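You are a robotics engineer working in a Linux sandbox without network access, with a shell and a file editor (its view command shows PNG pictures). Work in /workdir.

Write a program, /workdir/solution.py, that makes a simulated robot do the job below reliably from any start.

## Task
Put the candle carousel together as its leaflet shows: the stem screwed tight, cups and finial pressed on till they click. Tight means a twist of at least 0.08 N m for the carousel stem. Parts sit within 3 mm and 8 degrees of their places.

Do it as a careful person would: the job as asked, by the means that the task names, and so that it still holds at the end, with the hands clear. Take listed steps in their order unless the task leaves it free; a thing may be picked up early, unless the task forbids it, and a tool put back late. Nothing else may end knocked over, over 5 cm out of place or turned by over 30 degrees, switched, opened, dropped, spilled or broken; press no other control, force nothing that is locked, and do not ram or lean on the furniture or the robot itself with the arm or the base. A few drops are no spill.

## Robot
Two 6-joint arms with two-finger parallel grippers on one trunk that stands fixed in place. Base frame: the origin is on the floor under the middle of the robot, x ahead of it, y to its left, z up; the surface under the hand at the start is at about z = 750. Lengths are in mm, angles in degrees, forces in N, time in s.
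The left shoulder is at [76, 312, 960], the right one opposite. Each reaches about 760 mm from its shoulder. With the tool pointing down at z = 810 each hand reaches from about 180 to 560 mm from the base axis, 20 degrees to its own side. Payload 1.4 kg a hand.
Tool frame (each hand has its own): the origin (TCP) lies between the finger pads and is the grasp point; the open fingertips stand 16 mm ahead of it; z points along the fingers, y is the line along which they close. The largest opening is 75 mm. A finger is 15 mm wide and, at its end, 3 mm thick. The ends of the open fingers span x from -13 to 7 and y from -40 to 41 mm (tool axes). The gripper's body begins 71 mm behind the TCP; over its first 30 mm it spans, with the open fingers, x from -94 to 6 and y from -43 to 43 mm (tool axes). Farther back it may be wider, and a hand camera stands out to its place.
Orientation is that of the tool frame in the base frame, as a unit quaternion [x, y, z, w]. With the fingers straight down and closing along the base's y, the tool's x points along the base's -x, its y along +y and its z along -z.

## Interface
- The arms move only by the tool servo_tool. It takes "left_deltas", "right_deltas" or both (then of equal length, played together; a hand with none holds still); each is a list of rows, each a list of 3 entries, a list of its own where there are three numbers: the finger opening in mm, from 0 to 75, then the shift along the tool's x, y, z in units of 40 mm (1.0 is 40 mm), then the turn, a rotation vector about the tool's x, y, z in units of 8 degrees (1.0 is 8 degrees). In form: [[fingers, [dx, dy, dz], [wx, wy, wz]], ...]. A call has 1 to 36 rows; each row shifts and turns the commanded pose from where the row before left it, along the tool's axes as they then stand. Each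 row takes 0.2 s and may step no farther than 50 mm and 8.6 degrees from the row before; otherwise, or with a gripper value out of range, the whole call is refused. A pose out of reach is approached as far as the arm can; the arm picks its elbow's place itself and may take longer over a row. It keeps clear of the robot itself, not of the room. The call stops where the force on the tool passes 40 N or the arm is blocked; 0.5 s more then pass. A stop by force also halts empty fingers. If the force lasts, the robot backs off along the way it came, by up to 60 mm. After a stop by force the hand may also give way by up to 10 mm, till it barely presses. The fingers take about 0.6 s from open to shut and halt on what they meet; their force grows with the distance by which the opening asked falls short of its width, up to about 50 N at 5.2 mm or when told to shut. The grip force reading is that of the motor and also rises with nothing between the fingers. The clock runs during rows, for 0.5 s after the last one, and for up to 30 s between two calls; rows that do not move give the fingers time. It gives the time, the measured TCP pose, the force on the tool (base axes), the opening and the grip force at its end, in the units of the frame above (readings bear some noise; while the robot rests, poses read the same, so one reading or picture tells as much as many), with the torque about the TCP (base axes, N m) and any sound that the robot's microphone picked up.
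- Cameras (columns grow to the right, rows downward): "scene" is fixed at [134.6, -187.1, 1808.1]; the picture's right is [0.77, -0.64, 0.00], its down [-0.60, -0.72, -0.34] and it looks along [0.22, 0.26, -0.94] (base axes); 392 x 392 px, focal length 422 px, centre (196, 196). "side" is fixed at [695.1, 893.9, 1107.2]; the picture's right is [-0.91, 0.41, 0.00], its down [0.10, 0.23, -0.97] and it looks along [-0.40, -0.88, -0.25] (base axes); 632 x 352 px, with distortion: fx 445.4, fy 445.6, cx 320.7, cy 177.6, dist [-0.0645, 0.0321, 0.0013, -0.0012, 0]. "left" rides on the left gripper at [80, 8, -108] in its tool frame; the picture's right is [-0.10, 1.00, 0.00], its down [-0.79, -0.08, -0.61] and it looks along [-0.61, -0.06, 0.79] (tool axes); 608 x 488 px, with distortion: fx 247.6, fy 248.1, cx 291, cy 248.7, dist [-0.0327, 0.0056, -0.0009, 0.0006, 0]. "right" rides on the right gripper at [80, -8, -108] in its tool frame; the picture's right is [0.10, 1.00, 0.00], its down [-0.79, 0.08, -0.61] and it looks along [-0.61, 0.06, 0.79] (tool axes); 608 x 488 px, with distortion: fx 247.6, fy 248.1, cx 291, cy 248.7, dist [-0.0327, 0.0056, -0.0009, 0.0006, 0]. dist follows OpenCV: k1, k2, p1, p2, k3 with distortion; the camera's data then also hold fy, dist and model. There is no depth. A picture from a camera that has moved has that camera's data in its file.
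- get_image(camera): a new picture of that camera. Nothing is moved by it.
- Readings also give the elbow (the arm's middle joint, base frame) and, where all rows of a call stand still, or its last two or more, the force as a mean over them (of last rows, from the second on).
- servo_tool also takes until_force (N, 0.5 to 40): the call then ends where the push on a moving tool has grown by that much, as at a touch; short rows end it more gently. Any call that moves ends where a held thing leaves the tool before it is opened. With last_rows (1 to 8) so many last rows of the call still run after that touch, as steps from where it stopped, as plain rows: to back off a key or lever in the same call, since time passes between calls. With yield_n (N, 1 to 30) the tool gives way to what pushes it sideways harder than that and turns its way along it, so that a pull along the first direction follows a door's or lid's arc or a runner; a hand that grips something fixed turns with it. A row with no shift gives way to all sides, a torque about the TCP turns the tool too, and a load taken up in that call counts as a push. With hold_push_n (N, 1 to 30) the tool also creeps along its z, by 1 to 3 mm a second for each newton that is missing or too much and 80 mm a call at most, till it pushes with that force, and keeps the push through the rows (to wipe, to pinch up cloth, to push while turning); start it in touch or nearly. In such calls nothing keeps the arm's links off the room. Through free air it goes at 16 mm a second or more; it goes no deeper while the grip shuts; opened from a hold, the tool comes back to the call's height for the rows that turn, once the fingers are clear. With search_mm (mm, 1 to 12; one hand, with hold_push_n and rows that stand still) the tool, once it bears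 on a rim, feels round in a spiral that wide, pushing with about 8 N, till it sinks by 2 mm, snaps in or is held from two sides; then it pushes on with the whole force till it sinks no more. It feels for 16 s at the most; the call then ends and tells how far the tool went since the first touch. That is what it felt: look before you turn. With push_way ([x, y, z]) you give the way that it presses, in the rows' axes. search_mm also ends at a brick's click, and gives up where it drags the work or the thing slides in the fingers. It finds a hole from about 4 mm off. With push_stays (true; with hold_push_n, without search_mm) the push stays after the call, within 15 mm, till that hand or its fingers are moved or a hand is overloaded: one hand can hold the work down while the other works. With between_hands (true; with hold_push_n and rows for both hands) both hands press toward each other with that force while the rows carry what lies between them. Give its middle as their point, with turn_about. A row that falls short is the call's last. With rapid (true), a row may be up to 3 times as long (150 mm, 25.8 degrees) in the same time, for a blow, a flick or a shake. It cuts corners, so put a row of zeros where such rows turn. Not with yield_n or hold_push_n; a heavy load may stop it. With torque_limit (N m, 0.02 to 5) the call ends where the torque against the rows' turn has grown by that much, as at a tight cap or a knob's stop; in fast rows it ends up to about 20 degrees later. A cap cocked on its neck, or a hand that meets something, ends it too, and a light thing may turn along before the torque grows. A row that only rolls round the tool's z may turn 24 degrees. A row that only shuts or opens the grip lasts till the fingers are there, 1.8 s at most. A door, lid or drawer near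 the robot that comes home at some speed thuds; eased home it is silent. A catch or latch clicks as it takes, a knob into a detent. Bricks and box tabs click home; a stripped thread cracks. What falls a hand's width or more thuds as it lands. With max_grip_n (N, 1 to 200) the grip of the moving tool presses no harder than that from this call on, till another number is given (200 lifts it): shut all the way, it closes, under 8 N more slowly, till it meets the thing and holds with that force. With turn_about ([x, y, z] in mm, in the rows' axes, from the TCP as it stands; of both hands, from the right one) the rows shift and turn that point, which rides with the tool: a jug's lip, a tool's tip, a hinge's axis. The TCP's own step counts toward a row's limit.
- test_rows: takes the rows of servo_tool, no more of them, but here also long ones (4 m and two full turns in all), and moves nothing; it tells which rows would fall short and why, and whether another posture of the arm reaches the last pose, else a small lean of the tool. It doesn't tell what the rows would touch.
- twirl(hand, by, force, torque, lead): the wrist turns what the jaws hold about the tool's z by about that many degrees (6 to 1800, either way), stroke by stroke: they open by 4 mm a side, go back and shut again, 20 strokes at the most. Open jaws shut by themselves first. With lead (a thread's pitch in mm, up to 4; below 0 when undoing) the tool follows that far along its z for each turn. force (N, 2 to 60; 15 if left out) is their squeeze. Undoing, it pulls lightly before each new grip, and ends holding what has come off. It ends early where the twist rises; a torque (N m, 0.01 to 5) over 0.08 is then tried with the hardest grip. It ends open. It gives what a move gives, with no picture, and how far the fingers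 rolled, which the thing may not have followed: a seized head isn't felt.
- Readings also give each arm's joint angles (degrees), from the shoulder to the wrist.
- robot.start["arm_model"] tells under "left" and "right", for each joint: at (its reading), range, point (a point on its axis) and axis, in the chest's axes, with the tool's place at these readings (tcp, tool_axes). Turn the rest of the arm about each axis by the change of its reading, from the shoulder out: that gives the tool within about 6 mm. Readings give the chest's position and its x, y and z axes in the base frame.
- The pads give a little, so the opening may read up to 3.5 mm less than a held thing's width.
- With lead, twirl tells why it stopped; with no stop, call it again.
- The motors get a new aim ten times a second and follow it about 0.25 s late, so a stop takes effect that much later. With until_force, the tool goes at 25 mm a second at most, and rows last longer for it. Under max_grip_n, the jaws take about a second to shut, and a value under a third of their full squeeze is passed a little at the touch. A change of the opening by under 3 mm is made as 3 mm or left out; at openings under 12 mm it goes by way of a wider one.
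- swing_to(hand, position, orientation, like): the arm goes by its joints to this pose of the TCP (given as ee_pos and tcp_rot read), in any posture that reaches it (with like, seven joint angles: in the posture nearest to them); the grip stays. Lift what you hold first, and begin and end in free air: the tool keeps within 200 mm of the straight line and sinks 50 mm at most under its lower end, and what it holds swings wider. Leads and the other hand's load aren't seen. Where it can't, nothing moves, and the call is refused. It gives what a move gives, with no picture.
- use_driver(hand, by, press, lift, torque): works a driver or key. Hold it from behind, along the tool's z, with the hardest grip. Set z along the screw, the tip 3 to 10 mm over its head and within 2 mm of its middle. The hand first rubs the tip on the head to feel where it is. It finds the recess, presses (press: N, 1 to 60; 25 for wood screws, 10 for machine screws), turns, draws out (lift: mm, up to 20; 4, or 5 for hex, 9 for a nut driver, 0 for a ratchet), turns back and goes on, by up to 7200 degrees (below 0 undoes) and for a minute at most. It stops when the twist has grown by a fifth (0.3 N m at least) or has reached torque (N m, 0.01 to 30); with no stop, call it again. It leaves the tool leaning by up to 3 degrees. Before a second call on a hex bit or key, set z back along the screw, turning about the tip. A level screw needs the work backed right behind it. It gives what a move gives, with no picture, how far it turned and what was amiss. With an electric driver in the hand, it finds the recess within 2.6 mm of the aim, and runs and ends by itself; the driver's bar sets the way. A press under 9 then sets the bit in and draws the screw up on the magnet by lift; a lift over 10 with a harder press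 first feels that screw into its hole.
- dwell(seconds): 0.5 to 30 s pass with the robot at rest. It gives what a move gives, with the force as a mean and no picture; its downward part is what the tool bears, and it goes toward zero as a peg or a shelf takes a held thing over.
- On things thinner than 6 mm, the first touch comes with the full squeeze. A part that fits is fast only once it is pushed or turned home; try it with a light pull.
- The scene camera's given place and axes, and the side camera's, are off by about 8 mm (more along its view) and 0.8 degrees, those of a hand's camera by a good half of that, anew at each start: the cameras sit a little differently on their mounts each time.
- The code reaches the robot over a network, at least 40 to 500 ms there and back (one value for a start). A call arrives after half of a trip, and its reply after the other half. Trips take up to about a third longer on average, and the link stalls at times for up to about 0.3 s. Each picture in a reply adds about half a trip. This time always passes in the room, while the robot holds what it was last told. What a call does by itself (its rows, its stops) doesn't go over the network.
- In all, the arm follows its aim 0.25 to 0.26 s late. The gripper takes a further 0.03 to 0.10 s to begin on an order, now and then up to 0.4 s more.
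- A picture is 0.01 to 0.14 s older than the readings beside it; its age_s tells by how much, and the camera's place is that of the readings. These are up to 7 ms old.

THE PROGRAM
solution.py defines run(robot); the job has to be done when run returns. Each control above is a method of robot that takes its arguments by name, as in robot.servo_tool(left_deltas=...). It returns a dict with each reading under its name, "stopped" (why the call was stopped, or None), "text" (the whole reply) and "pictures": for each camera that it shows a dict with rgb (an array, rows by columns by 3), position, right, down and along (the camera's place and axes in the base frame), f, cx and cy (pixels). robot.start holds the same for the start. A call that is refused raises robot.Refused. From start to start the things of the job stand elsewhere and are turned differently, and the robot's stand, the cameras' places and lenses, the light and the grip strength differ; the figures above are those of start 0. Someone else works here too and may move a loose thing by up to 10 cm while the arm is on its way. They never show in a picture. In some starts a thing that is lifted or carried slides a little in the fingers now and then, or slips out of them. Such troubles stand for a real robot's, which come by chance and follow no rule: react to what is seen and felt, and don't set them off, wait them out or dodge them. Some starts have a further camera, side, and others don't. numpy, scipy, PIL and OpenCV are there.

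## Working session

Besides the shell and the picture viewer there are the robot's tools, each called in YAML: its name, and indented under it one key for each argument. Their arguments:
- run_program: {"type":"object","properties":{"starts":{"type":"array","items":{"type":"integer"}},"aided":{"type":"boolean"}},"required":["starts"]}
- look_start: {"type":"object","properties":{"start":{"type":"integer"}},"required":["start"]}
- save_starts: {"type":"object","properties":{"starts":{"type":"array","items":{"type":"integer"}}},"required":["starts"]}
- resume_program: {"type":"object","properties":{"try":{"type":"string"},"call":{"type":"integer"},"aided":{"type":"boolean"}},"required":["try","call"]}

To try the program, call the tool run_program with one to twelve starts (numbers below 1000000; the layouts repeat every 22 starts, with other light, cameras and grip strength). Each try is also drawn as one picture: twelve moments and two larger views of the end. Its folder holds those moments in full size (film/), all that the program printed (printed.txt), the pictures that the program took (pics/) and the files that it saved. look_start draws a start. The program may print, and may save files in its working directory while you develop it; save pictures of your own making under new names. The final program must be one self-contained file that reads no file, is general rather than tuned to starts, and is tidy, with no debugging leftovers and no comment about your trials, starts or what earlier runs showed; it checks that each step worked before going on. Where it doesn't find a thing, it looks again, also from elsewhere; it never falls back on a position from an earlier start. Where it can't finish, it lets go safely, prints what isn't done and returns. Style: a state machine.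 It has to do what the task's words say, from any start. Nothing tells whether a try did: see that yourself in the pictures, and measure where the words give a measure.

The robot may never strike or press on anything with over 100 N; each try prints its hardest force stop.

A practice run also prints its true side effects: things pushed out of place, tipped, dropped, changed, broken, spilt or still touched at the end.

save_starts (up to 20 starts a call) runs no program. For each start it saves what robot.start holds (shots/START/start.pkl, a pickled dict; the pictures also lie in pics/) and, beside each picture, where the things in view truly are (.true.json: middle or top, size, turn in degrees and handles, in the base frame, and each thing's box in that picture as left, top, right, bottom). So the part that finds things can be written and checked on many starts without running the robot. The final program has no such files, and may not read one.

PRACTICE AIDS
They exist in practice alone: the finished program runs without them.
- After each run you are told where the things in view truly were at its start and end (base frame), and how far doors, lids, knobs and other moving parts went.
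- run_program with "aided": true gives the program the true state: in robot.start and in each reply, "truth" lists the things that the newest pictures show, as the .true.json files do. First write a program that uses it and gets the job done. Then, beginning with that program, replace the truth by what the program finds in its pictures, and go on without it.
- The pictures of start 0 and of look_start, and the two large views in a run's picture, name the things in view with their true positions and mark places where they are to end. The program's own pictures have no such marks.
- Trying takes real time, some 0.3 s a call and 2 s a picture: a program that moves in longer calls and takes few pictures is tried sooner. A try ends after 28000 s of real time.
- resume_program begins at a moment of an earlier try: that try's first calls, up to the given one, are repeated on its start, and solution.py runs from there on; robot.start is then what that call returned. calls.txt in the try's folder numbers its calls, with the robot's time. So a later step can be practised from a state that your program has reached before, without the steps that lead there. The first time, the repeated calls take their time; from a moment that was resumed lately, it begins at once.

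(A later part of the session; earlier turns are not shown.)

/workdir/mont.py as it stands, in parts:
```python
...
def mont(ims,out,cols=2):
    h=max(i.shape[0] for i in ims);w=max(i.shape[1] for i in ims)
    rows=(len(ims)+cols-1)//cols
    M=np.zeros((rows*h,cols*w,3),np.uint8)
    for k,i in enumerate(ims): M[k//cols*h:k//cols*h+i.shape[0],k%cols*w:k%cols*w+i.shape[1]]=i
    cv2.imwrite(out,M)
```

```bash
cd /workdir; cat src/f_scene.py src/g_plan.py
```

```text
# ---------------------------------------------------------------- the scene

class Hold:
    """One way to have a part between the fingers; `held` is its pose in the tool frame."""

    def __init__(self, lean, height, ahead):
        self.lean, self.height, self.ahead = lean, height, ahead
        axes = tool_axes(0, lean).T
        self.point = np.array([-1.0, 0, ahead])
        self.held = pose(self.point - axes[:, 2] * height, axes)
        self.cost = 0.0

    def tools(self, at, spins=np.arange(0, 360, 10)):
        """The poses of the tool, all round the part's axis, that have this hold on it."""
        about = np.tile(np.eye(4), (len(spins), 1, 1))
        about[:, :3, :3] = Rotation.from_rotvec(np.outer(spins, Z), degrees=True).as_matrix()
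        return at @ about @ inverse(self.held)


class Kind:
    """A kind of loose part. It is gripped on `band`, a span of heights, and can lie at `rests`."""

    def __init__(self, shapes, band, weight, rests):
        self.shape, self.band, self.weight, self.rests = shapes[0], band, weight, rests
        self.name, self.members = self.shape.name, [(shape, pose()) for shape in shapes]
        self.points = np.vstack([shape.points for shape in shapes])
        self.width = 2 * float(np.interp(np.mean(band), self.shape.profile[1:-1, 1], self.shape.profile[1:-1, 0]))
        self.middle, self.opening = Z * self.shape.height / 2, round(self.width) + 12

    def holds(self):
        """The holds that give the pads enough of the band and keep the fingers off the rest."""
        closed, holds = Hand('left', self.width), []
        wider = self.points[np.linalg.norm(self.points[:, :2], axis=1) > self.width / 2 + 1]
        line = np.outer(np.linspace(*self.band, 30), Z)
        heights = np.mean(self.band) + np.array([0, 0.25]) * min(np.ptp(self.band), 16)
        for lean, height, ahead in itertools.product(range(-150, 151, 10), heights, (2, 7, 10, 13)):
            hold = Hold(lean, height, ahead)
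            pad = closed.distance(apply(hold.held, line) + Y * (self.width / 2 + 1.2)) < 0
            firm = closed.distance(apply(hold.held, line) + Y * (self.width / 2 + 1.2) + Z * 2.5) < 0
            touch = (pad.mean() + firm.mean()) / 2 * np.ptp(self.band)
            spare = closed.distance(apply(hold.held, wider)).min() if len(wider) else 9
            if touch > 5 and spare > 0.8 and apply(hold.held, self.points)[:, 2].min() > -48:
                hold.cost = 60 / touch + 12 * np.exp(-spare / 1.5) + 0.15 * ahead
                holds.append(hold)
        return holds

    def resting(self, middle, ground, tilt, direction):
        """Its pose with its middle over a point, tipped by tilt toward a bearing, on the ground."""
        axes = turn(Z * direction) @ turn(Y * tilt)
        foot = np.asarray(middle, float)[:2] - (axes @ self.middle)[:2]
        lowest = (self.shape.profile @ [-np.sin(np.radians(tilt)), np.cos(np.radians(tilt))]).min()
        return pose(np.r_[foot, ground - lowest], axes)


STEMS = Kind([STEM, NEEDLE], (96, 111), 1.3, (0, 90))
CUPS = Kind([CUP], (12.5, 28), 0.5, (0, 59, 111))
TREES = Kind([TREE], (2, 24), 0.1, (0, 90))
CANDLES = Kind([CANDLE], (32, 54), 0.1, (0, 90))
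WHEELS = Kind([WHEEL, BLADES], (10, 21), 0.4, (0,))
FINIALS = Kind([FINIAL], (1, 15.3), 0.1, (0, 90))


class Thing:
    def __init__(self, kind, at):
        self.kind, self.pose = kind, at

    @property
    def middle(self):
        return apply(self.pose, self.kind.middle)

    @property
    def tilt(self):
        return angle_between(self.pose[:3, 2], Z)

    @property
    def shapes(self):
        return [(shape, self.pose) for shape, _ in self.kind.members]


class Slab:
    """A board or a block; `at` is the middle of its top."""

    def __init__(self, at, half):
        self.pose, self.half = at, np.array(half, float)

    def distance(self, points):
        local = apply(inverse(self.pose), points)
        return np.maximum((np.abs(local[:, :2]) - self.half).max(axis=1) - 3, local[:, 2])


class Scene:
    """What stands on the table: boards, loose parts, and the plinth with the parts fitted to it."""

    LIMB, ARM_GAP = 42, 22

    def __init__(self, calibration):
        self.calibration, self.slabs, self.loose, self.fitted = calibration, [], [], []

    @property
    def plinth(self):
        return self.calibration.plinth

    @property
    def assembly(self):
        """The shapes on the plinth, each with its pose on it."""
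        taken = [thing.pose[:2, 3] for thing in self.fitted]
        bare = [(pin, at) for pin, at in BARE_PLINTH if all(length(at[:2, 3] - place) > 9 for place in taken)]
        return bare + [placed for thing in self.fitted for placed in thing.shapes]

    def shapes(self, without=None):
        """All shapes with their poses in the base frame."""
        return ([(shape, self.plinth @ at) for shape, at in self.assembly if self.plinth is not None]
                + [placed for thing in self.loose if thing is not without for placed in thing.shapes])

    def above_ground(self, points):
        gaps = [points[:, 2] - TABLE_Z] + [slab.distance(points) for slab in self.slabs]
        if self.plinth is not None:
            aside = np.linalg.norm(points[:, :2] - self.plinth[:2, 3], axis=1) - PLINTH.radius - 2
            gaps.append(np.maximum(aside, points[:, 2] - PLINTH_Z))
        return np.min(gaps, axis=0)

    def obstacles(self, without=None, arms=()):
        """Points to keep away from, each with a radius; arms are (arm, joints) pairs."""
        balls = [np.c_[apply(at, shape.points), np.full(len(shape.points), 0.5)] for shape, at in self.shapes(without)]
        for arm, joints in arms:
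            hand, limb = apply(arm.errors.tool(joints), arm.body.points[::2]), arm.chain.limb(joints)
            balls += [np.c_[hand, np.full(len(hand), self.ARM_GAP)],
                      np.c_[limb, np.full(len(limb), self.LIMB + self.ARM_GAP)]]
        return np.vstack(balls + [np.zeros((1, 4))])

    def clearance(self, hand, tool, obstacles, limb=None):
        """How far the hand, and the limb behind it, are from the ground and from the obstacles."""
        local = apply(inverse(tool), obstacles[:, :3])
        near = (np.abs(local - [10, 0, -50]) < [150, 110, 190] + obstacles[:, 3:]).all(axis=1)
        gap = min(self.above_ground(apply(tool, hand.points)).min(), 40)
        if near.any():
            gap = min(gap, (hand.distance(local[near]) - obstacles[near, 3]).min())
        high = obstacles[obstacles[:, 2] > 850]
        if limb is not None and len(high):
            gap = min(gap, (cdist(limb, high[:, :3]) - high[:, 3]).min() - self.LIMB)
        return gap


# ---------------------------------------------------------------- planning

Move = collections.namedtuple('Move', 'cost arm hold pick place')
Site = collections.namedtuple('Site', 'pose rise sweep press', defaults=(30, 0, 0))


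def spun(at, centre, angle, rise=0):
    """Poses turned about the upright through centre, and raised."""
    about = turn(Z * angle)
    return pose(centre - about @ centre + Z * rise, about) @ at


class Planner:
    """Finds holds, postures and ways that the arms can reach and that touch nothing."""

    def __init__(self, scene, arms):
        self.scene, self.arms = scene, arms

    @staticmethod
    def effort(arm, tools):
        """The cost of each pose of the tool for the joints; inf if it is out of reach."""
        joints = arm.chain.solve(tools) - arm.errors.values[:6]
        margin = arm.chain.margin(joints)
        cost = 12 * np.exp(-np.maximum(margin - 3, 0) / 4) + 3 * np.nan_to_num((joints[..., 4] - 90) / 55) ** 4
        return np.where((margin > 3) & (tools[..., 2, 2] < -0.3), cost, np.inf)

    def stances(self, arm, hold, site):
        """The tool's poses for this hold at a site, with their cost for the joints, cheapest first."""
        tools, centre = hold.tools(site.pose), site.pose[:3, 3]
        cost = np.max([self.effort(arm, spun(tools, centre, -angle, rise))
                       for angle, rise in {(0, 0), (0, site.rise), (site.sweep / 2, 0), (site.sweep, 0)}], axis=0)
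        cost += (tools[:, 2, 1] / 0.2) ** 2 + site.press * (1 - tools[:, 2, 2] ** 2)
        return [(cost[i], tools[i]) for i in np.argsort(cost) if np.isfinite(cost[i])]

    def risk(self, arm, hand, tool, site, obstacles):
        """The cost of the hand's nearness to things while it comes to a site and works there."""
        gap = np.inf
        for angle, rise in sorted({(0, 0), (0, site.rise / 2), (0, site.rise + 15), (site.sweep / 2, 0), (site.sweep, 0)}):
            at = spun(tool, site.pose[:3, 3], -angle, rise)
            gap = min(gap, self.scene.clearance(hand, at, obstacles))
            if gap < 0.5:
                return np.inf
        gap = min(gap, self.scene.clearance(hand, tool, obstacles, arm.chain.limb(arm.chain.solve(tool))))
        return 25 * np.exp(-gap / 3) + 3 * np.exp(-gap / 10) if gap >= 0.5 else np.inf

    def stance(self, arm, kind, stances, site, obstacles, bound=np.inf):
        """The cheapest of these stances, all told, as (cost, tool)."""
        hand, best = hand_at(arm.side, kind.opening), (bound, None)
        for cost, tool in stances:
            if cost >= best[0]:
                break
            cost += self.risk(arm, hand, tool, site, obstacles)
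            if cost < best[0]:
                best = cost, tool
        return best if best[1] is not None else (np.inf, None)

    def move(self, thing, source, goal, arms=None, bound=90):
        """The cheapest way for one hand to take the thing at one site and put it down at another."""
        kind, obstacles, options, best = thing.kind, self.scene.obstacles(without=thing), [], None
        for arm, hold in itertools.product(arms or self.arms, kind.holds):
            picks = self.stances(arm, hold, source)
            places = picks and self.stances(arm, hold, goal)
            if places:
                options.append((hold.cost + picks[0][0] + places[0][0], arm, hold, picks, places))
        for least, arm, hold, picks, places in sorted(options, key=lambda option: option[0]):
            if least >= bound:
                break
            taking, pick = self.stance(arm, kind, picks, source, obstacles, bound - hold.cost - places[0][0])
            if pick is not None:
                putting, place = self.stance(arm, kind, places, goal, obstacles, bound - hold.cost - taking)
                if place is not None:
                    bound = hold.cost + taking + putting
                    best = Move(bound, arm, hold, pick, place)
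        return best

    def vantage(self, arm, points, taste, partner_postures=(), without=None):
        """A pose from which the arm's camera sees the points; taste rates lines of sight."""
        target, mount = points.mean(axis=0), arm.errors.mount
        yaws = bearing(target - arm.chain.origins[0]) + np.arange(-90, 91, 15)
        axes = np.array([tool_axes(yaw, tilt) for yaw in yaws for tilt in range(-20, 71, 10)])
        spots = box((0, 35, 70), (-110, -55, 0, 55, 110), range(60, 261, 40))
        tools = np.tile(np.eye(4), (len(axes), len(spots), 1, 1))
        tools[..., :3, :3], tools[..., :3, 3] = axes[:, None], target - np.einsum('aij,sj->asi', axes, spots)
        tools = tools.reshape(-1, 4, 4)
        cameras = tools @ mount
        sights = target - cameras[:, :3, 3]
        aside = 1 - (unit(sights) * cameras[:, :3, 2]).sum(axis=1)
        cost = self.effort(arm, tools) / 3 + np.linalg.norm(sights, axis=1) / 40 + 6 * aside + taste(unit(sights))
        cost[self.scene.above_ground(tools[:, :3, 3]) < 50] = np.inf
        partner, hand = arm.partner, hand_at(arm.side, 75)
        obstacles = self.scene.obstacles(arms=[(partner, joints) for joints in partner_postures or [partner.links]])
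        screens = [(partner.body, partner.errors.tool(joints)) for joints in partner_postures[:1] or [partner.links]]
        shapes, best = self.scene.shapes(without), (np.inf, None)
        for i in np.argsort(cost)[:2500]:
            if cost[i] >= best[0]:
                break
            if self.scene.clearance(hand, tools[i], obstacles) > 18:
                view = Sight(arm.lens, cameras[i], [(hand, tools[i])] + screens)
                total = cost[i] + 12 * (1 - (view.shows(points, 6) & view.reaches(points, shapes)).mean())
                if total < best[0] and self.scene.clearance(
                        hand, tools[i], obstacles, arm.chain.limb(arm.chain.solve(tools[i]))) > 18:
                    best = total, tools[i]
        return best[1]

    def way(self, arm, goal):
        """Joint waypoints to a pose of the tool, over everything that stands between; None if there is none."""
        start, end = arm.links, arm.errors.joints(goal)
        if arm.chain.margin(end) < 1:
            return None
        obstacles = self.scene.obstacles(arms=[(arm.partner, arm.partner.links)])
        ways = [[end]]
        for folded, height in itertools.product((0, 0.5, 1), range(830, 1080, 35)):
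            ways.append([arm.raised(start, height), arm.raised(start, height, folded),
                         arm.raised(end, height, folded), arm.raised(end, height), end])
        best = -np.inf, None
        for waypoints in ways:
            spare = self.spare(arm, [start] + waypoints, obstacles, best[0])
            if spare >= 0:
                return waypoints
            if spare > best[0]:
                best = spare, waypoints
        return best[1] if best[0] > -12 else None

    def spare(self, arm, waypoints, obstacles, bound):
        """By how much a way keeps more than the wanted distance, which is least near its ends."""
        path = np.vstack([np.linspace(p, q, int(np.abs(q - p).max() / 2.5) + 2)[1:]
                          for p, q in zip(waypoints[:-1], waypoints[1:])])
        gap = lambda joints, tool: self.scene.clearance(arm.body, tool, obstacles, arm.chain.limb(joints))
        ends = [(tool[:3, 3], gap(joints, tool)) for joints in (waypoints[0], waypoints[-1])
                for tool in [arm.errors.tool(joints)]]
        spare = np.inf
        for joints in path[np.argsort(np.arange(len(path)) % 4, kind='stable')]:
            tool = arm.errors.tool(joints)
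            wanted = min(22, *(own - 2 + 0.1 * length(tool[:3, 3] - place) for place, own in ends))
            spare = min(spare, gap(joints, tool) - wanted)
            if spare <= bound:
                break
        return spare
```

```bash
cd /workdir; cat src/h_job.py; cat dbg.py mont.py calls.py off.py t25.py tab.py
```

```text
# ---------------------------------------------------------------- the job

Step = collections.namedtuple('Step', 'kind seat entry finish')
LEAFLET = ([Step(STEMS, np.zeros(3), 10.0, 'screw')]
           + [Step(CUPS, place, 6.5, 'press') for place in STUD_PLACES]
           + [Step(TREES, place, 12.5, 'sink') for place in DOWEL_PLACES]
           + [Step(CANDLES, place + 13 * Z, 15.0, 'sink') for place in STUD_PLACES]
           + [Step(WHEELS, 111 * Z, 30.0, 'sink'), Step(FINIALS, 133 * Z, 8.0, 'press')])
ORIGIN = np.zeros(3)


def ring(centre, radius, heights=(0,)):
    return np.array([centre + radius * heading(a) + h * Z for a in range(0, 360, 45) for h in heights])


def steep(sights):
    return 8 * (1 + sights[:, 2])


class Job:
    def __init__(self, robot):
        self.robot, self.arms = robot, [Arm(robot, 'left'), Arm(robot, 'right')]
        self.arms[0].partner, self.arms[1].partner = self.arms[::-1]
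        self.calibration = Calibration(self.arms)
        self.scene = Scene(self.calibration)
        self.planner = Planner(self.scene, self.arms)
        self.todo = list(LEAFLET)
        self.step = self.thing = self.move = self.held = self.target = None

    # ---- moving and looking

    def travel(self, arm, goal):
        way = self.planner.way(arm, goal)
        if way is None:
            raise Trouble('no free way for the ' + arm.side + ' arm')
        arm.steer(way)

    def park(self, arm):
        side = np.sign(arm.chain.origins[0, 1])
        goal = pose([300, side * 400, 990], tool_axes(0, 10))
        if length(arm.tool[:3, 3] - goal[:3, 3]) > 40:
            self.travel(arm, goal)

    def view(self, arm, points, taste, **options):
        """Takes the arm to where it sees the points well, and gives a picture from there."""
        goal = self.planner.vantage(arm, points, taste, **options)
        if goal is None:
            raise Trouble('no place to look from')
        arm.opening = 75.0
        self.travel(arm, goal)
        return arm.look()

    def register(self, view, others=()):
        """Corrects the pose of a view's camera by what it shows of the plinth and the fitted parts."""
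        plinth = self.scene.plinth
        fit = Fit([view], self.scene.assembly, plinth, [4, 4, 4, 0.7, 0.7, 1], others=others, reaches=(8, 6, 4, 3, 2, 1.5))
        view.camera = plinth @ inverse(fit.pose) @ view.camera
        return fit

    def gauge(self, tag=''):
        """Sees with both cameras how far the held part's foot is from its seat."""
        arm, kind = self.move.arm, self.step.kind
        views = [arm.look(), arm.partner.look()]
        fits = [self.register(view, Thing(kind, arm.tool @ self.held).shapes) for view in views]
        fit = Fit(views, kind.members, views[0].tool @ self.held, [3, 3, 3, 2, 2, 2 if kind is WHEELS else 0.01],
                  others=self.scene.shapes(self.thing), reaches=(8, 6, 4, 3, 2, 1.5))
        self.held = inverse(views[0].tool) @ fit.pose
        miss = fit.pose[:3, 3] - apply(self.scene.plinth, self.step.seat)
        self.target = apply(arm.tool, self.held[:3, 3]) - miss
        note(self, tag, 'm', np.array([f.match for f in fits + [fit]]), 'miss', miss, 'lean', fit.pose[:2, 2] * 57, 'target', self.target, views=views, part=fit.pose)
        return miss, angle_between(fit.pose[:3, 2], Z)

    def upright(self, tool, foot):
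        """The pose of the tool nearest to this one that has the held part upright with its foot there."""
        axes = swing(tool[:3, :3] @ self.held[:3, 2], Z) @ tool[:3, :3]
        return pose(foot - axes @ self.held[:3, 3], axes)

    def site(self, step):
        return Site(self.scene.plinth @ pose(step.seat), step.entry + 16, 60 * (step.finish == 'screw'),
                    6 * (step.finish == 'press'))

    # ---- states

    def choose(self):
        self.step = self.todo[0]
        things = [thing for thing in self.scene.loose if thing.kind is self.step.kind]
        moves = [(self.planner.move(thing, Site(thing.pose), self.site(self.step)), thing) for thing in things]
        self.move, self.thing = min([m for m in moves if m[0]], key=lambda m: m[0].cost)
        note(self, 'choose', self.step.kind.name, self.thing.middle, desc(self.move))
        return 'fetch'

    def fetch(self):
        arm, thing, kind = self.move.arm, self.thing, self.thing.kind
        self.park(arm.partner)
        planned, others = thing.pose, self.scene.shapes(thing)
        views = [self.view(arm, apply(thing.pose, kind.points[::12]), steep, without=thing)]
        spread = [8, 8, 1.5, 0.3, 0.3, 8 if kind is WHEELS else 0.01]
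        first = Fit(views, kind.members, thing.pose, spread, others=others, reaches=(14, 10, 6, 4, 2, 2))
        arm.opening = kind.opening
        self.travel(arm, shifted(first.pose @ inverse(planned) @ self.move.pick, 30 * Z))
        views.append(arm.look())
        fit = Fit(views, kind.members, first.pose, spread, others=others, reaches=(6, 4, 2, 2))
        note(self, 'seen', twist_between(planned, first.pose)[:3], round(first.match, 2), twist_between(first.pose, fit.pose)[:3], round(fit.match, 2), views=views, part=fit.pose)
        thing.pose = fit.pose
        pick, point = shifted(self.move.pick, fit.pose[:3, 3] - planned[:3, 3]), self.move.hold.point
        arm.slide(shifted(pick, 11 * Z), step=8)
        miss = arm.settle(point, apply(pick, point))
        arm.grip(0, max_grip_n=200 if kind in (STEMS, CUPS, FINIALS) else 20)
        self.held = inverse(arm.tool) @ thing.pose
        self.held[1, 3] -= apply(self.held, Z * self.move.hold.height)[1]
        note(self, 'grip', round(miss, 1), arm.width, arm.reply[arm.side + '_gripper_force'])
        self.scene.loose.remove(thing)
        arm.weight, arm.laden = kind.weight, Hand(arm.side, arm.width, apply(self.held, kind.points))
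        arm.slide(shifted(arm.tool, 32 * Z), step=8)
        return 'bring'

    def bring(self):
        arm, step = self.move.arm, self.step
        seat = apply(self.scene.plinth, step.seat)
        self.travel(arm, self.upright(self.move.place, seat + (step.entry + 16) * Z))
        postures = [arm.errors.joints(spun(self.move.place, seat, -angle, rise)) for angle, rise in
                    ((0, step.entry + 6), (0, 0), (self.site(step).sweep / 2, 0), (self.site(step).sweep, 0))]
        own = unit(seat + step.entry * Z - arm.errors.camera(postures[0])[:3, 3])
        across = lambda sights: 10 * (sights @ own) ** 2 + 10 * (sights[:, 2] + 0.45) ** 2
        watcher = arm.partner
        goal = self.planner.vantage(watcher, ring(seat, step.kind.width / 2 + 3, (step.entry - 3, step.entry + 15)), across, postures + [arm.links])
        watcher.opening = 75.0
        self.travel(watcher, goal)
        return 'enter'

    def enter(self):
        arm, step = self.move.arm, self.step
        for attempt in range(8):
            miss, lean = self.gauge('hover')
            point = self.held[:3, 3]
            if lean > 1.5 or length(miss[:2]) > 6 or not 2.5 < miss[2] - step.entry < 20:
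                arm.slide(self.upright(self.move.place, self.target + (step.entry + 10) * Z), step=5)
                continue
            n = self.robot.n
            error = arm.trim(point, self.target + step.entry * Z, 0.4)
            if miss[2] - step.entry > 9:
                arm.lower(point, miss[2] - step.entry - 6)
                error = arm.trim(point, self.target + step.entry * Z, 0.4)
            note(self, 'trim', round(error, 2), self.robot.n - n, apply(arm.tool, point) - self.target)
            for _ in range(4):
                above = apply(arm.tool, point)[2] - self.target[2] - step.entry
                if above > -0.5:
                    arm.lower(point, above + 5, free=False)
            arm.push(point, -3 * Z)
            miss, lean = self.gauge('landed')
            if miss[2] < step.entry - 1.5:
                return step.finish
            arm.relax()
            arm.slide(shifted(arm.tool, 10 * Z), step=5, free=False)
        raise Trouble('no entry')

    def sink(self):
        arm, point = self.move.arm, self.held[:3, 3]
        for _ in range(3):
            arm.slide(self.upright(arm.tool, self.target - 3 * Z), step=3, free=False)
            arm.push(point, -3 * Z)
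            miss, lean = self.gauge('sunk')
            if miss[2] < 1.5:
                break
        return 'release'

    def press(self):
        arm, point = self.move.arm, self.held[:3, 3]
        for force in range(6, 35, 4):
            reply = arm.push(point, -force * Z)
            note(self, 'press', force, apply(arm.tool, point) - self.target, reply[arm.side + '_wrist_force'], head(reply))
            if 'click' in reply['text']:
                break
        self.gauge('pressed')
        for force in (force / 2, 2):
            arm.push(point, -force * Z)
        return 'release'

    def screw(self):
        arm, point = self.move.arm, self.held[:3, 3]
        arm.weight -= 4
        for k in range(3):
            start, foot = arm.tool, apply(arm.tool, point)
            arm.steer([arm.errors.joints(spun(start, foot, -angle)) for angle in range(2, 21, 2)], stride=8, free=False)
            self.gauge('turned')
        return None

    def release(self):
        arm, kind = self.move.arm, self.step.kind
        arm.weight = 0
        arm.relax()
        arm.grip(kind.opening)
        arm.laden = None
        self.scene.fitted.append(Thing(kind, pose(self.step.seat, (inverse(self.scene.plinth) @ arm.tool @ self.held)[:3, :3] if kind is WHEELS else None)))
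        self.todo.remove(self.step) if False else self.todo.pop(0)
        arm.slide(shifted(arm.tool, 35 * Z), step=8)
        arm.partner.look()
        note(self, 'released', head(arm.reply))
        self.park(arm.partner)
        return 'choose' if self.todo else None


from core import *
from mont import mont
import pickle,time
np.set_printoptions(precision=2,suppress=True,linewidth=200)
def readcam(p): return pose(p['position'],Rotation.from_matrix(np.array([p['right'],p['down'],p['along']]).T).as_matrix())
def draw(view,placed,half=None,scale=None,size=450,centre=None):
    O=[(s,view.outline(s,a,placed)) for s,a in placed]; O=[(s,o) for s,o in O if o is not None]
    if not O: return np.zeros((size,size,3),np.uint8)
    uv=np.vstack([o[2] for _,o in O]); c=(uv.min(0)+uv.max(0))/2 if centre is None else np.array(centre)
    half=half or max(np.ptp(uv,axis=0).max()/2+10,20); k=size/(2*half)
    M=np.array([[-k,0,size/2+k*c[0]],[0,-k,size/2+k*c[1]]])
    im=cv2.warpAffine((255*(view.rgb/255)**0.8).astype(np.uint8)[...,::-1].copy(),M,(size,size),flags=cv2.INTER_CUBIC)
    for s,(P,N,uv,ac,sc) in O:
        off,cl=view.edges(uv,ac,s.colour,2)
        for q,o,w in zip(uv,off,cl):
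            cv2.circle(im,tuple(int(v) for v in np.round((M@np.r_[q,1])*16)),18,(0,255,0) if w>.25 and abs(o)<1 else (255,0,255),-1,cv2.LINE_AA,4)
    return im
import sys,cv2,numpy as np
def mont(ims,out,cols=2):
    h=max(i.shape[0] for i in ims);w=max(i.shape[1] for i in ims)
    rows=(len(ims)+cols-1)//cols
    M=np.zeros((rows*h,cols*w,3),np.uint8)
    for k,i in enumerate(ims): M[k//cols*h:k//cols*h+i.shape[0],k%cols*w:k%cols*w+i.shape[1]]=i
    cv2.imwrite(out,M)
import pickle,sys,glob,numpy as np,cv2
from mont import mont
def load(run=None):
    d=sorted(glob.glob('runs/*'))[-1] if run is None else glob.glob(f'runs/{run}*')[0]
    return pickle.load(open(d+'/calls.pkl','rb'))
def pics(C): return [(n,kw['camera'],r['pictures'][kw['camera']]) for n,name,kw,r in C if name=='get_image']
def crop(p,half=110,size=400,c=(300,245)):
    im=np.ascontiguousarray(p['rgb'][::-1,::-1,::-1]); k=size/(2*half)
    return cv2.warpAffine(im,np.array([[k,0,size/2-k*c[0]],[0,k,size/2-k*c[1]]]),(size,size),flags=cv2.INTER_CUBIC)
def sheet(C,ns,out='v1.png',cols=3,**kw):
    ims=[]
    for n,c,p in pics(C):
        if n in ns: im=crop(p,**kw); cv2.putText(im,str(n),(5,20),0,.7,(255,255,255),2); ims.append(im)
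    mont(ims,out,cols)
from dbg import *
import json,glob
KIND={'carousel candle':CANDLES,'carousel stem':STEMS,'candle cup':CUPS,'wooden fir tree':TREES,'vane wheel':WHEELS,'finial':FINIALS}
def truths(i):
    seen={}
    for f in glob.glob(f'shots/{i}/pics/*.true.json'):
        for t in json.load(open(f))['things']: seen[(t['name'],tuple(t['centre']))]=t
    return list(seen.values())
def offline(i,rng=None):
    s=pickle.load(open(f'shots/{i}/start.pkl','rb'))
    class R: start=s
    A=[Arm(R,h) for h in('left','right')]; A[0].partner,A[1].partner=A[1],A[0]; C=Calibration(A); S=Scene(C); T=truths(i); rng=rng or np.random.default_rng(i)
    cand=np.mean([t['centre'] for t in T if t['name']=='carousel candle'],0); stem=[t['centre'] for t in T if t['name']=='carousel stem'][0]
    S.slabs=[Slab(pose([cand[0],cand[1]-55,766]),(75,110)),Slab(pose([cand[0],cand[1],784]),(70,45)),Slab(pose([cand[0],cand[1]-55-490,766]),(75,110))]
    for t in T:
        if t['name']=='carousel plinth': C.plinth=pose(np.r_[t['centre'][:2],770],turn(Z*(t['yaw']+90)))
        if t['name'] in KIND:
            K=KIND[t['name']]; R_=turn(Z*rng.uniform(0,360))@turn(Y*t['tilt']); S.loose.append(Thing(K,pose(np.array(t['centre'])-R_[:,2]*t['size'][2]/2+Z*.3,R_)))
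    return A,S,Planner(S,A)
def desc(m):
    if m is None: return 'NONE'
    f=lambda T:'%d/%d'%(bearing(T[:3,2]) if abs(T[2,2])<.999 else 0,angle_between(T[:3,2],-Z))
    return '%s c%.0f l%d a%d %s>%s'%(m.arm.side[0],m.cost,m.hold.lean,m.hold.ahead,f(m.pick),f(m.place))
from off import *
import sys
for i in map(int,sys.argv[1:]):
    A,S,P=offline(i); t0=time.process_time(); out=[]
    steps=[(STEMS,np.zeros(3),60,0)]+[(CUPS,p,0,6) for p in STUD_PLACES]+[(TREES,p,0,0) for p in DOWEL_PLACES]+[(CANDLES,p+Z*13,0,0) for p in STUD_PLACES]+[(WHEELS,Z*111,0,0),(FINIALS,Z*133,0,6)]
    for K,p,sweep,press in steps:
        goal=Site(S.plinth@pose(p),30,sweep,press); th=min([t for t in S.loose if t.kind is K],key=lambda t:t.tilt)
        m=P.move(th,Site(th.pose),goal); txt=desc(m)
        if m is None or m.cost>45:
            m=min([P.move(th,Site(K.resting([330,y],750,0,0)),goal) for y in(-60,60)],key=lambda m:m.cost if m else 999); txt+=' relay '+desc(m)
        out.append(K.name[:4]+(' T%d '%th.tilt if th.tilt>5 else ' ')+txt); S.loose.remove(th); S.fitted.append(Thing(K,pose(p)))
    print(i,S.plinth[:2,3],round(time.process_time()-t0,1),'s |',' | '.join(out))
import pickle, json, glob,sys
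for i in map(int,sys.argv[1:]):
    s=pickle.load(open(f'shots/{i}/start.pkl','rb'))
    seen={}
    for f in glob.glob(f'shots/{i}/pics/*.true.json'):
        for t in json.load(open(f))['things']:
            seen[(t['name'],tuple(t['centre']))]=t
    p=s['pictures']['scene']
    print('==',i,len(s['pictures']),'L',[int(v) for v in s['left_ee_pos']],'R',[int(v) for v in s['right_ee_pos']], 'scene',p['position'].astype(int),p['rgb'].shape[:2],int(p['f']), s['pictures']['left']['f'],end=' ')
    last=None
    for k in sorted(seen):
        t=seen[k]
        n={'carousel candle':'cand','carousel plinth':'PL','carousel stem':'stem','candle cup':'cup','wooden fir tree':'tree','vane wheel':'vane','candle board':'CB','trimmings board':'TB','finial':'fin'}.get(t['name'])
        if n is None: continue
        if n!=last: print('|',n,end=' ')
        elif n=='cand' and not t['tilt']: continue
        last=n
        print(','.join(str(int(v)) for v in t['centre'])+(f"/y{t['yaw']:.0f}" if n in('PL','CB','TB') or t['tilt'] else '')+(f"/T{t['tilt']}" if t['tilt'] else ''),end=' ')
    print()
```

View /workdir/start0/pics/000_scene.png

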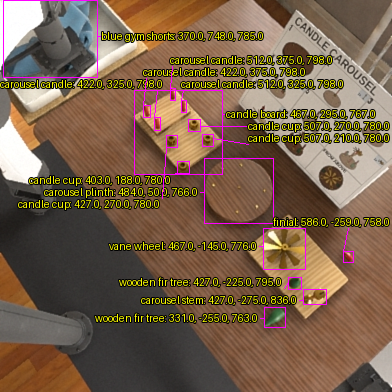

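```bash
cd /workdir; ls runs | tail -5; cat runs/024*/out.txt; ls runs/024*/; cat shots/3/pics/*scene*.true.json | head -60
```

```text
020_start3
021_start3
022_start3
023_start3
024_start3
plinth 0.86 [452.26 191.24 961.44] None
plinth 0.84 [442.1   95.94 978.9 ] [-4.49 -4.49  1.35  0.65 -0.68 -0.16]
plinth 0.79 [413.09  62.88 956.43] [-0.98  0.32  2.2   0.09 -0.65 -0.12]
fingers True
plinth 0.93 [404.11  59.48 965.14] [11.69  9.8   5.02  3.12 -0.51 -3.69]
plinth 0.94 [406.99  81.29 963.27] [-3.69  2.32 -0.66 -0.17  0.08 -0.19]
plinth 0.82 [507.45 -18.82 957.43] [ 4.43 -2.57 -1.84  0.5  -0.21  0.54]
fingers True
shift [-5.63 -0.97 -0.  ]
18 choose stem [ 421.37 -225.97  821.3 ] l c5 l60 a2 -54/59>6/59 
23 seen [-0.67 -3.18  0.  ] 0.69 [ 0.41 -0.8  -0.87] 0.39 T [427, -225, 836] -90 0 P [515, 104] -95
33 grip 0.8 23.0 52.4 
39 hover m [0.91 0.85 0.75] miss [ 0.63  2.02 25.43] lean [-0.54  0.65] target [506.22  99.12 770.07] T [515, 107, 867] -29 1 P [515, 104] -95
44 trim 0.34 5 [ 2.14 -1.32 18.3 ] 
48 landed m [0.72 0.79 0.72] miss [-0.52  0.16  8.21] lean [0.77 0.51] target [504.74  99.92 768.82] T [515, 105, 850] -29 1 P [515, 104] -95
51 turned m [0.79 0.74 0.82] miss [ 0.18 -0.62  3.32] lean [ 0.05 -0.42] target [505.54 101.49 768.28] T [515, 105, 845] -49 0 P [515, 105] -95
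54 turned m [0.06 0.75 0.54] miss [-6.19 -5.22  2.22] lean [ 3.04 -1.64] target [509.87 104.41 769.4 ] T [515, 105, 844] -68 0 P [515, 105] -95
57 turned m [0.08 0.73 0.52] miss [-6.03 -4.29  2.67] lean [ 4.42 -4.88] target [508.8  103.57 768.76] T [515, 105, 844] -88 0 P [515, 105] -95
calls.txt
film
film.png
log.pkl
out.txt
pics
printed.txt
solution.py
{"time_s": 0.0, "things": [{"name": "carousel plinth", "centre": [515.0, 104.0, 766.0], "size": [184.0, 184.0, 33.0], "yaw": -95.0, "tilt": 0, "foot_top_z": [750.0, 783.0], "box": [174, 214, 232, 271]}, {"name": "carousel candle", "centre": [422.0, 375.0, 798.0], "size": [13.0, 13.0, 65.0], "yaw": 90.0, "tilt": 0, "foot_top_z": [766.0, 831.0], "box": [290, 220, 297, 228]}, {"name": "carousel candle", "centre": [512.0, 375.0, 798.0], "size": [13.0, 13.0, 65.0], "yaw": 90.0, "tilt": 0, "foot_top_z": [766.0, 831.0], "box": [287, 249, 295, 256]}, {"name": "carousel candle", "centre": [422.0, 425.0, 798.0], "size": [13.0, 13.0, 65.0], "yaw": 90.0, "tilt": 0, "foot_top_z": [766.0, 831.0], "box": [305, 223, 314, 230]}, {"name": "carousel candle", "centre": [512.0, 425.0, 798.0], "size": [13.0, 13.0, 65.0], "yaw": 90.0, "tilt": 0, "foot_top_z": [766.0, 831.0], "box": [304, 252, 312, 258]}, {"name": "wooden fir tree", "centre": [507.0, -225.0, 795.0], "size": [26.0, 26.0, 58.0], "yaw": -90.0, "tilt": 0, "foot_top_z": [766.0, 824.0], "box": [97, 217, 107, 227]}, {"name": "wooden fir tree", "centre": [427.0, -175.0, 795.0], "size": [26.0, 26.0, 58.0], "yaw": -90.0, "tilt": 0, "foot_top_z": [766.0, 824.0], "box": [119, 196, 128, 206]}, {"name": "vane wheel", "centre": [467.0, -95.0, 776.0], "size": [108.0, 108.0, 21.0], "yaw": -90.0, "tilt": 0, "foot_top_z": [766.0, 787.0], "box": [129, 201, 161, 233]}, {"name": "candle cup", "centre":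 [394.0, 264.0, 780.0], "size": [32.0, 32.0, 28.0], "yaw": 86.0, "tilt": 0, "foot_top_z": [766.0, 794.0], "box": [253, 207, 263, 217]}, {"name": "candle cup", "centre": [507.0, 260.0, 780.0], "size": [32.0, 32.0, 28.0], "yaw": 90.0, "tilt": 0, "foot_top_z": [766.0, 794.0], "box": [247, 241, 258, 251]}, {"name": "candle cup", "centre": [427.0, 320.0, 780.0], "size": [32.0, 32.0, 28.0], "yaw": 90.0, "tilt": 0, "foot_top_z": [766.0, 794.0], "box": [269, 220, 279, 230]}, {"name": "candle cup", "centre": [481.0, 314.0, 780.0], "size": [32.0, 32.0, 28.0], "yaw": -121.0, "tilt": 0, "foot_top_z": [766.0, 794.0], "box": [265, 236, 276, 246]}, {"name": "carousel stem", "centre": [427.0, -225.0, 836.0], "size": [24.0, 24.0, 141.0], "yaw": -90.0, "tilt": 0, "foot_top_z": [766.0, 907.0], "box": [96, 185, 113, 203]}, {"name": "finial", "centre": [507.0, -175.0, 781.0], "size": [16.0, 16.0, 30.0], "yaw": -90.0, "tilt": 0, "foot_top_z": [766.0, 796.0]}, {"name": "candle board", "centre": [467.0, 345.0, 767.0], "size": [150.0, 220.0, 34.0], "yaw": 0.0, "tilt": 0, "foot_top_z": [750.0, 784.0], "box": [242, 212, 316, 269]}, {"name": "trimmings board", "centre": [467.0, -145.0, 762.0], "size": [150.0, 220.0, 24.0], "yaw": -180.0, "tilt": 0, "foot_top_z": [750.0, 774.0], "box": [92, 189, 168, 243]}]}
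```

```bash
cd /workdir; ls -la runs/024*/log.pkl; ls runs/024*/pics | tr '\n' ' '; python - <<'E'
import cv2,glob
from mont import mont
fs=sorted(glob.glob('runs/024*/pics/*.png'))[-6:]
print(fs)
mont([cv2.imread(f)[::-1,::-1] for f in fs[0:4]],'v1.png',2)
E
```

```text
-rw-r--r-- 1 agent agent 890741 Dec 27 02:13 runs/024_start3/log.pkl
000_left.json 000_left.png 000_right.json 000_right.png 000_scene.json 000_scene.png 000_side.json 000_side.png 005_left.json 005_left.png 008_left.json 008_left.png 011_left.json 011_left.png 018_right.json 018_right.png 021_right.json 021_right.png 024_right.json 024_right.png 031_left.json 031_left.png 034_left.json 034_left.png 054_left.json 054_left.png 055_right.json 055_right.png 065_left.json 065_left.png 066_right.json 066_right.png 069_left.json 069_left.png 070_right.json 070_right.png 072_left.json 072_left.png 073_right.json 073_right.png 076_left.json 076_left.png 077_right.json 077_right.png ['runs/024_start3/pics/069_left.png', 'runs/024_start3/pics/070_right.png', 'runs/024_start3/pics/072_left.png', 'runs/024_start3/pics/073_right.png', 'runs/024_start3/pics/076_left.png', 'runs/024_start3/pics/077_right.png']
```

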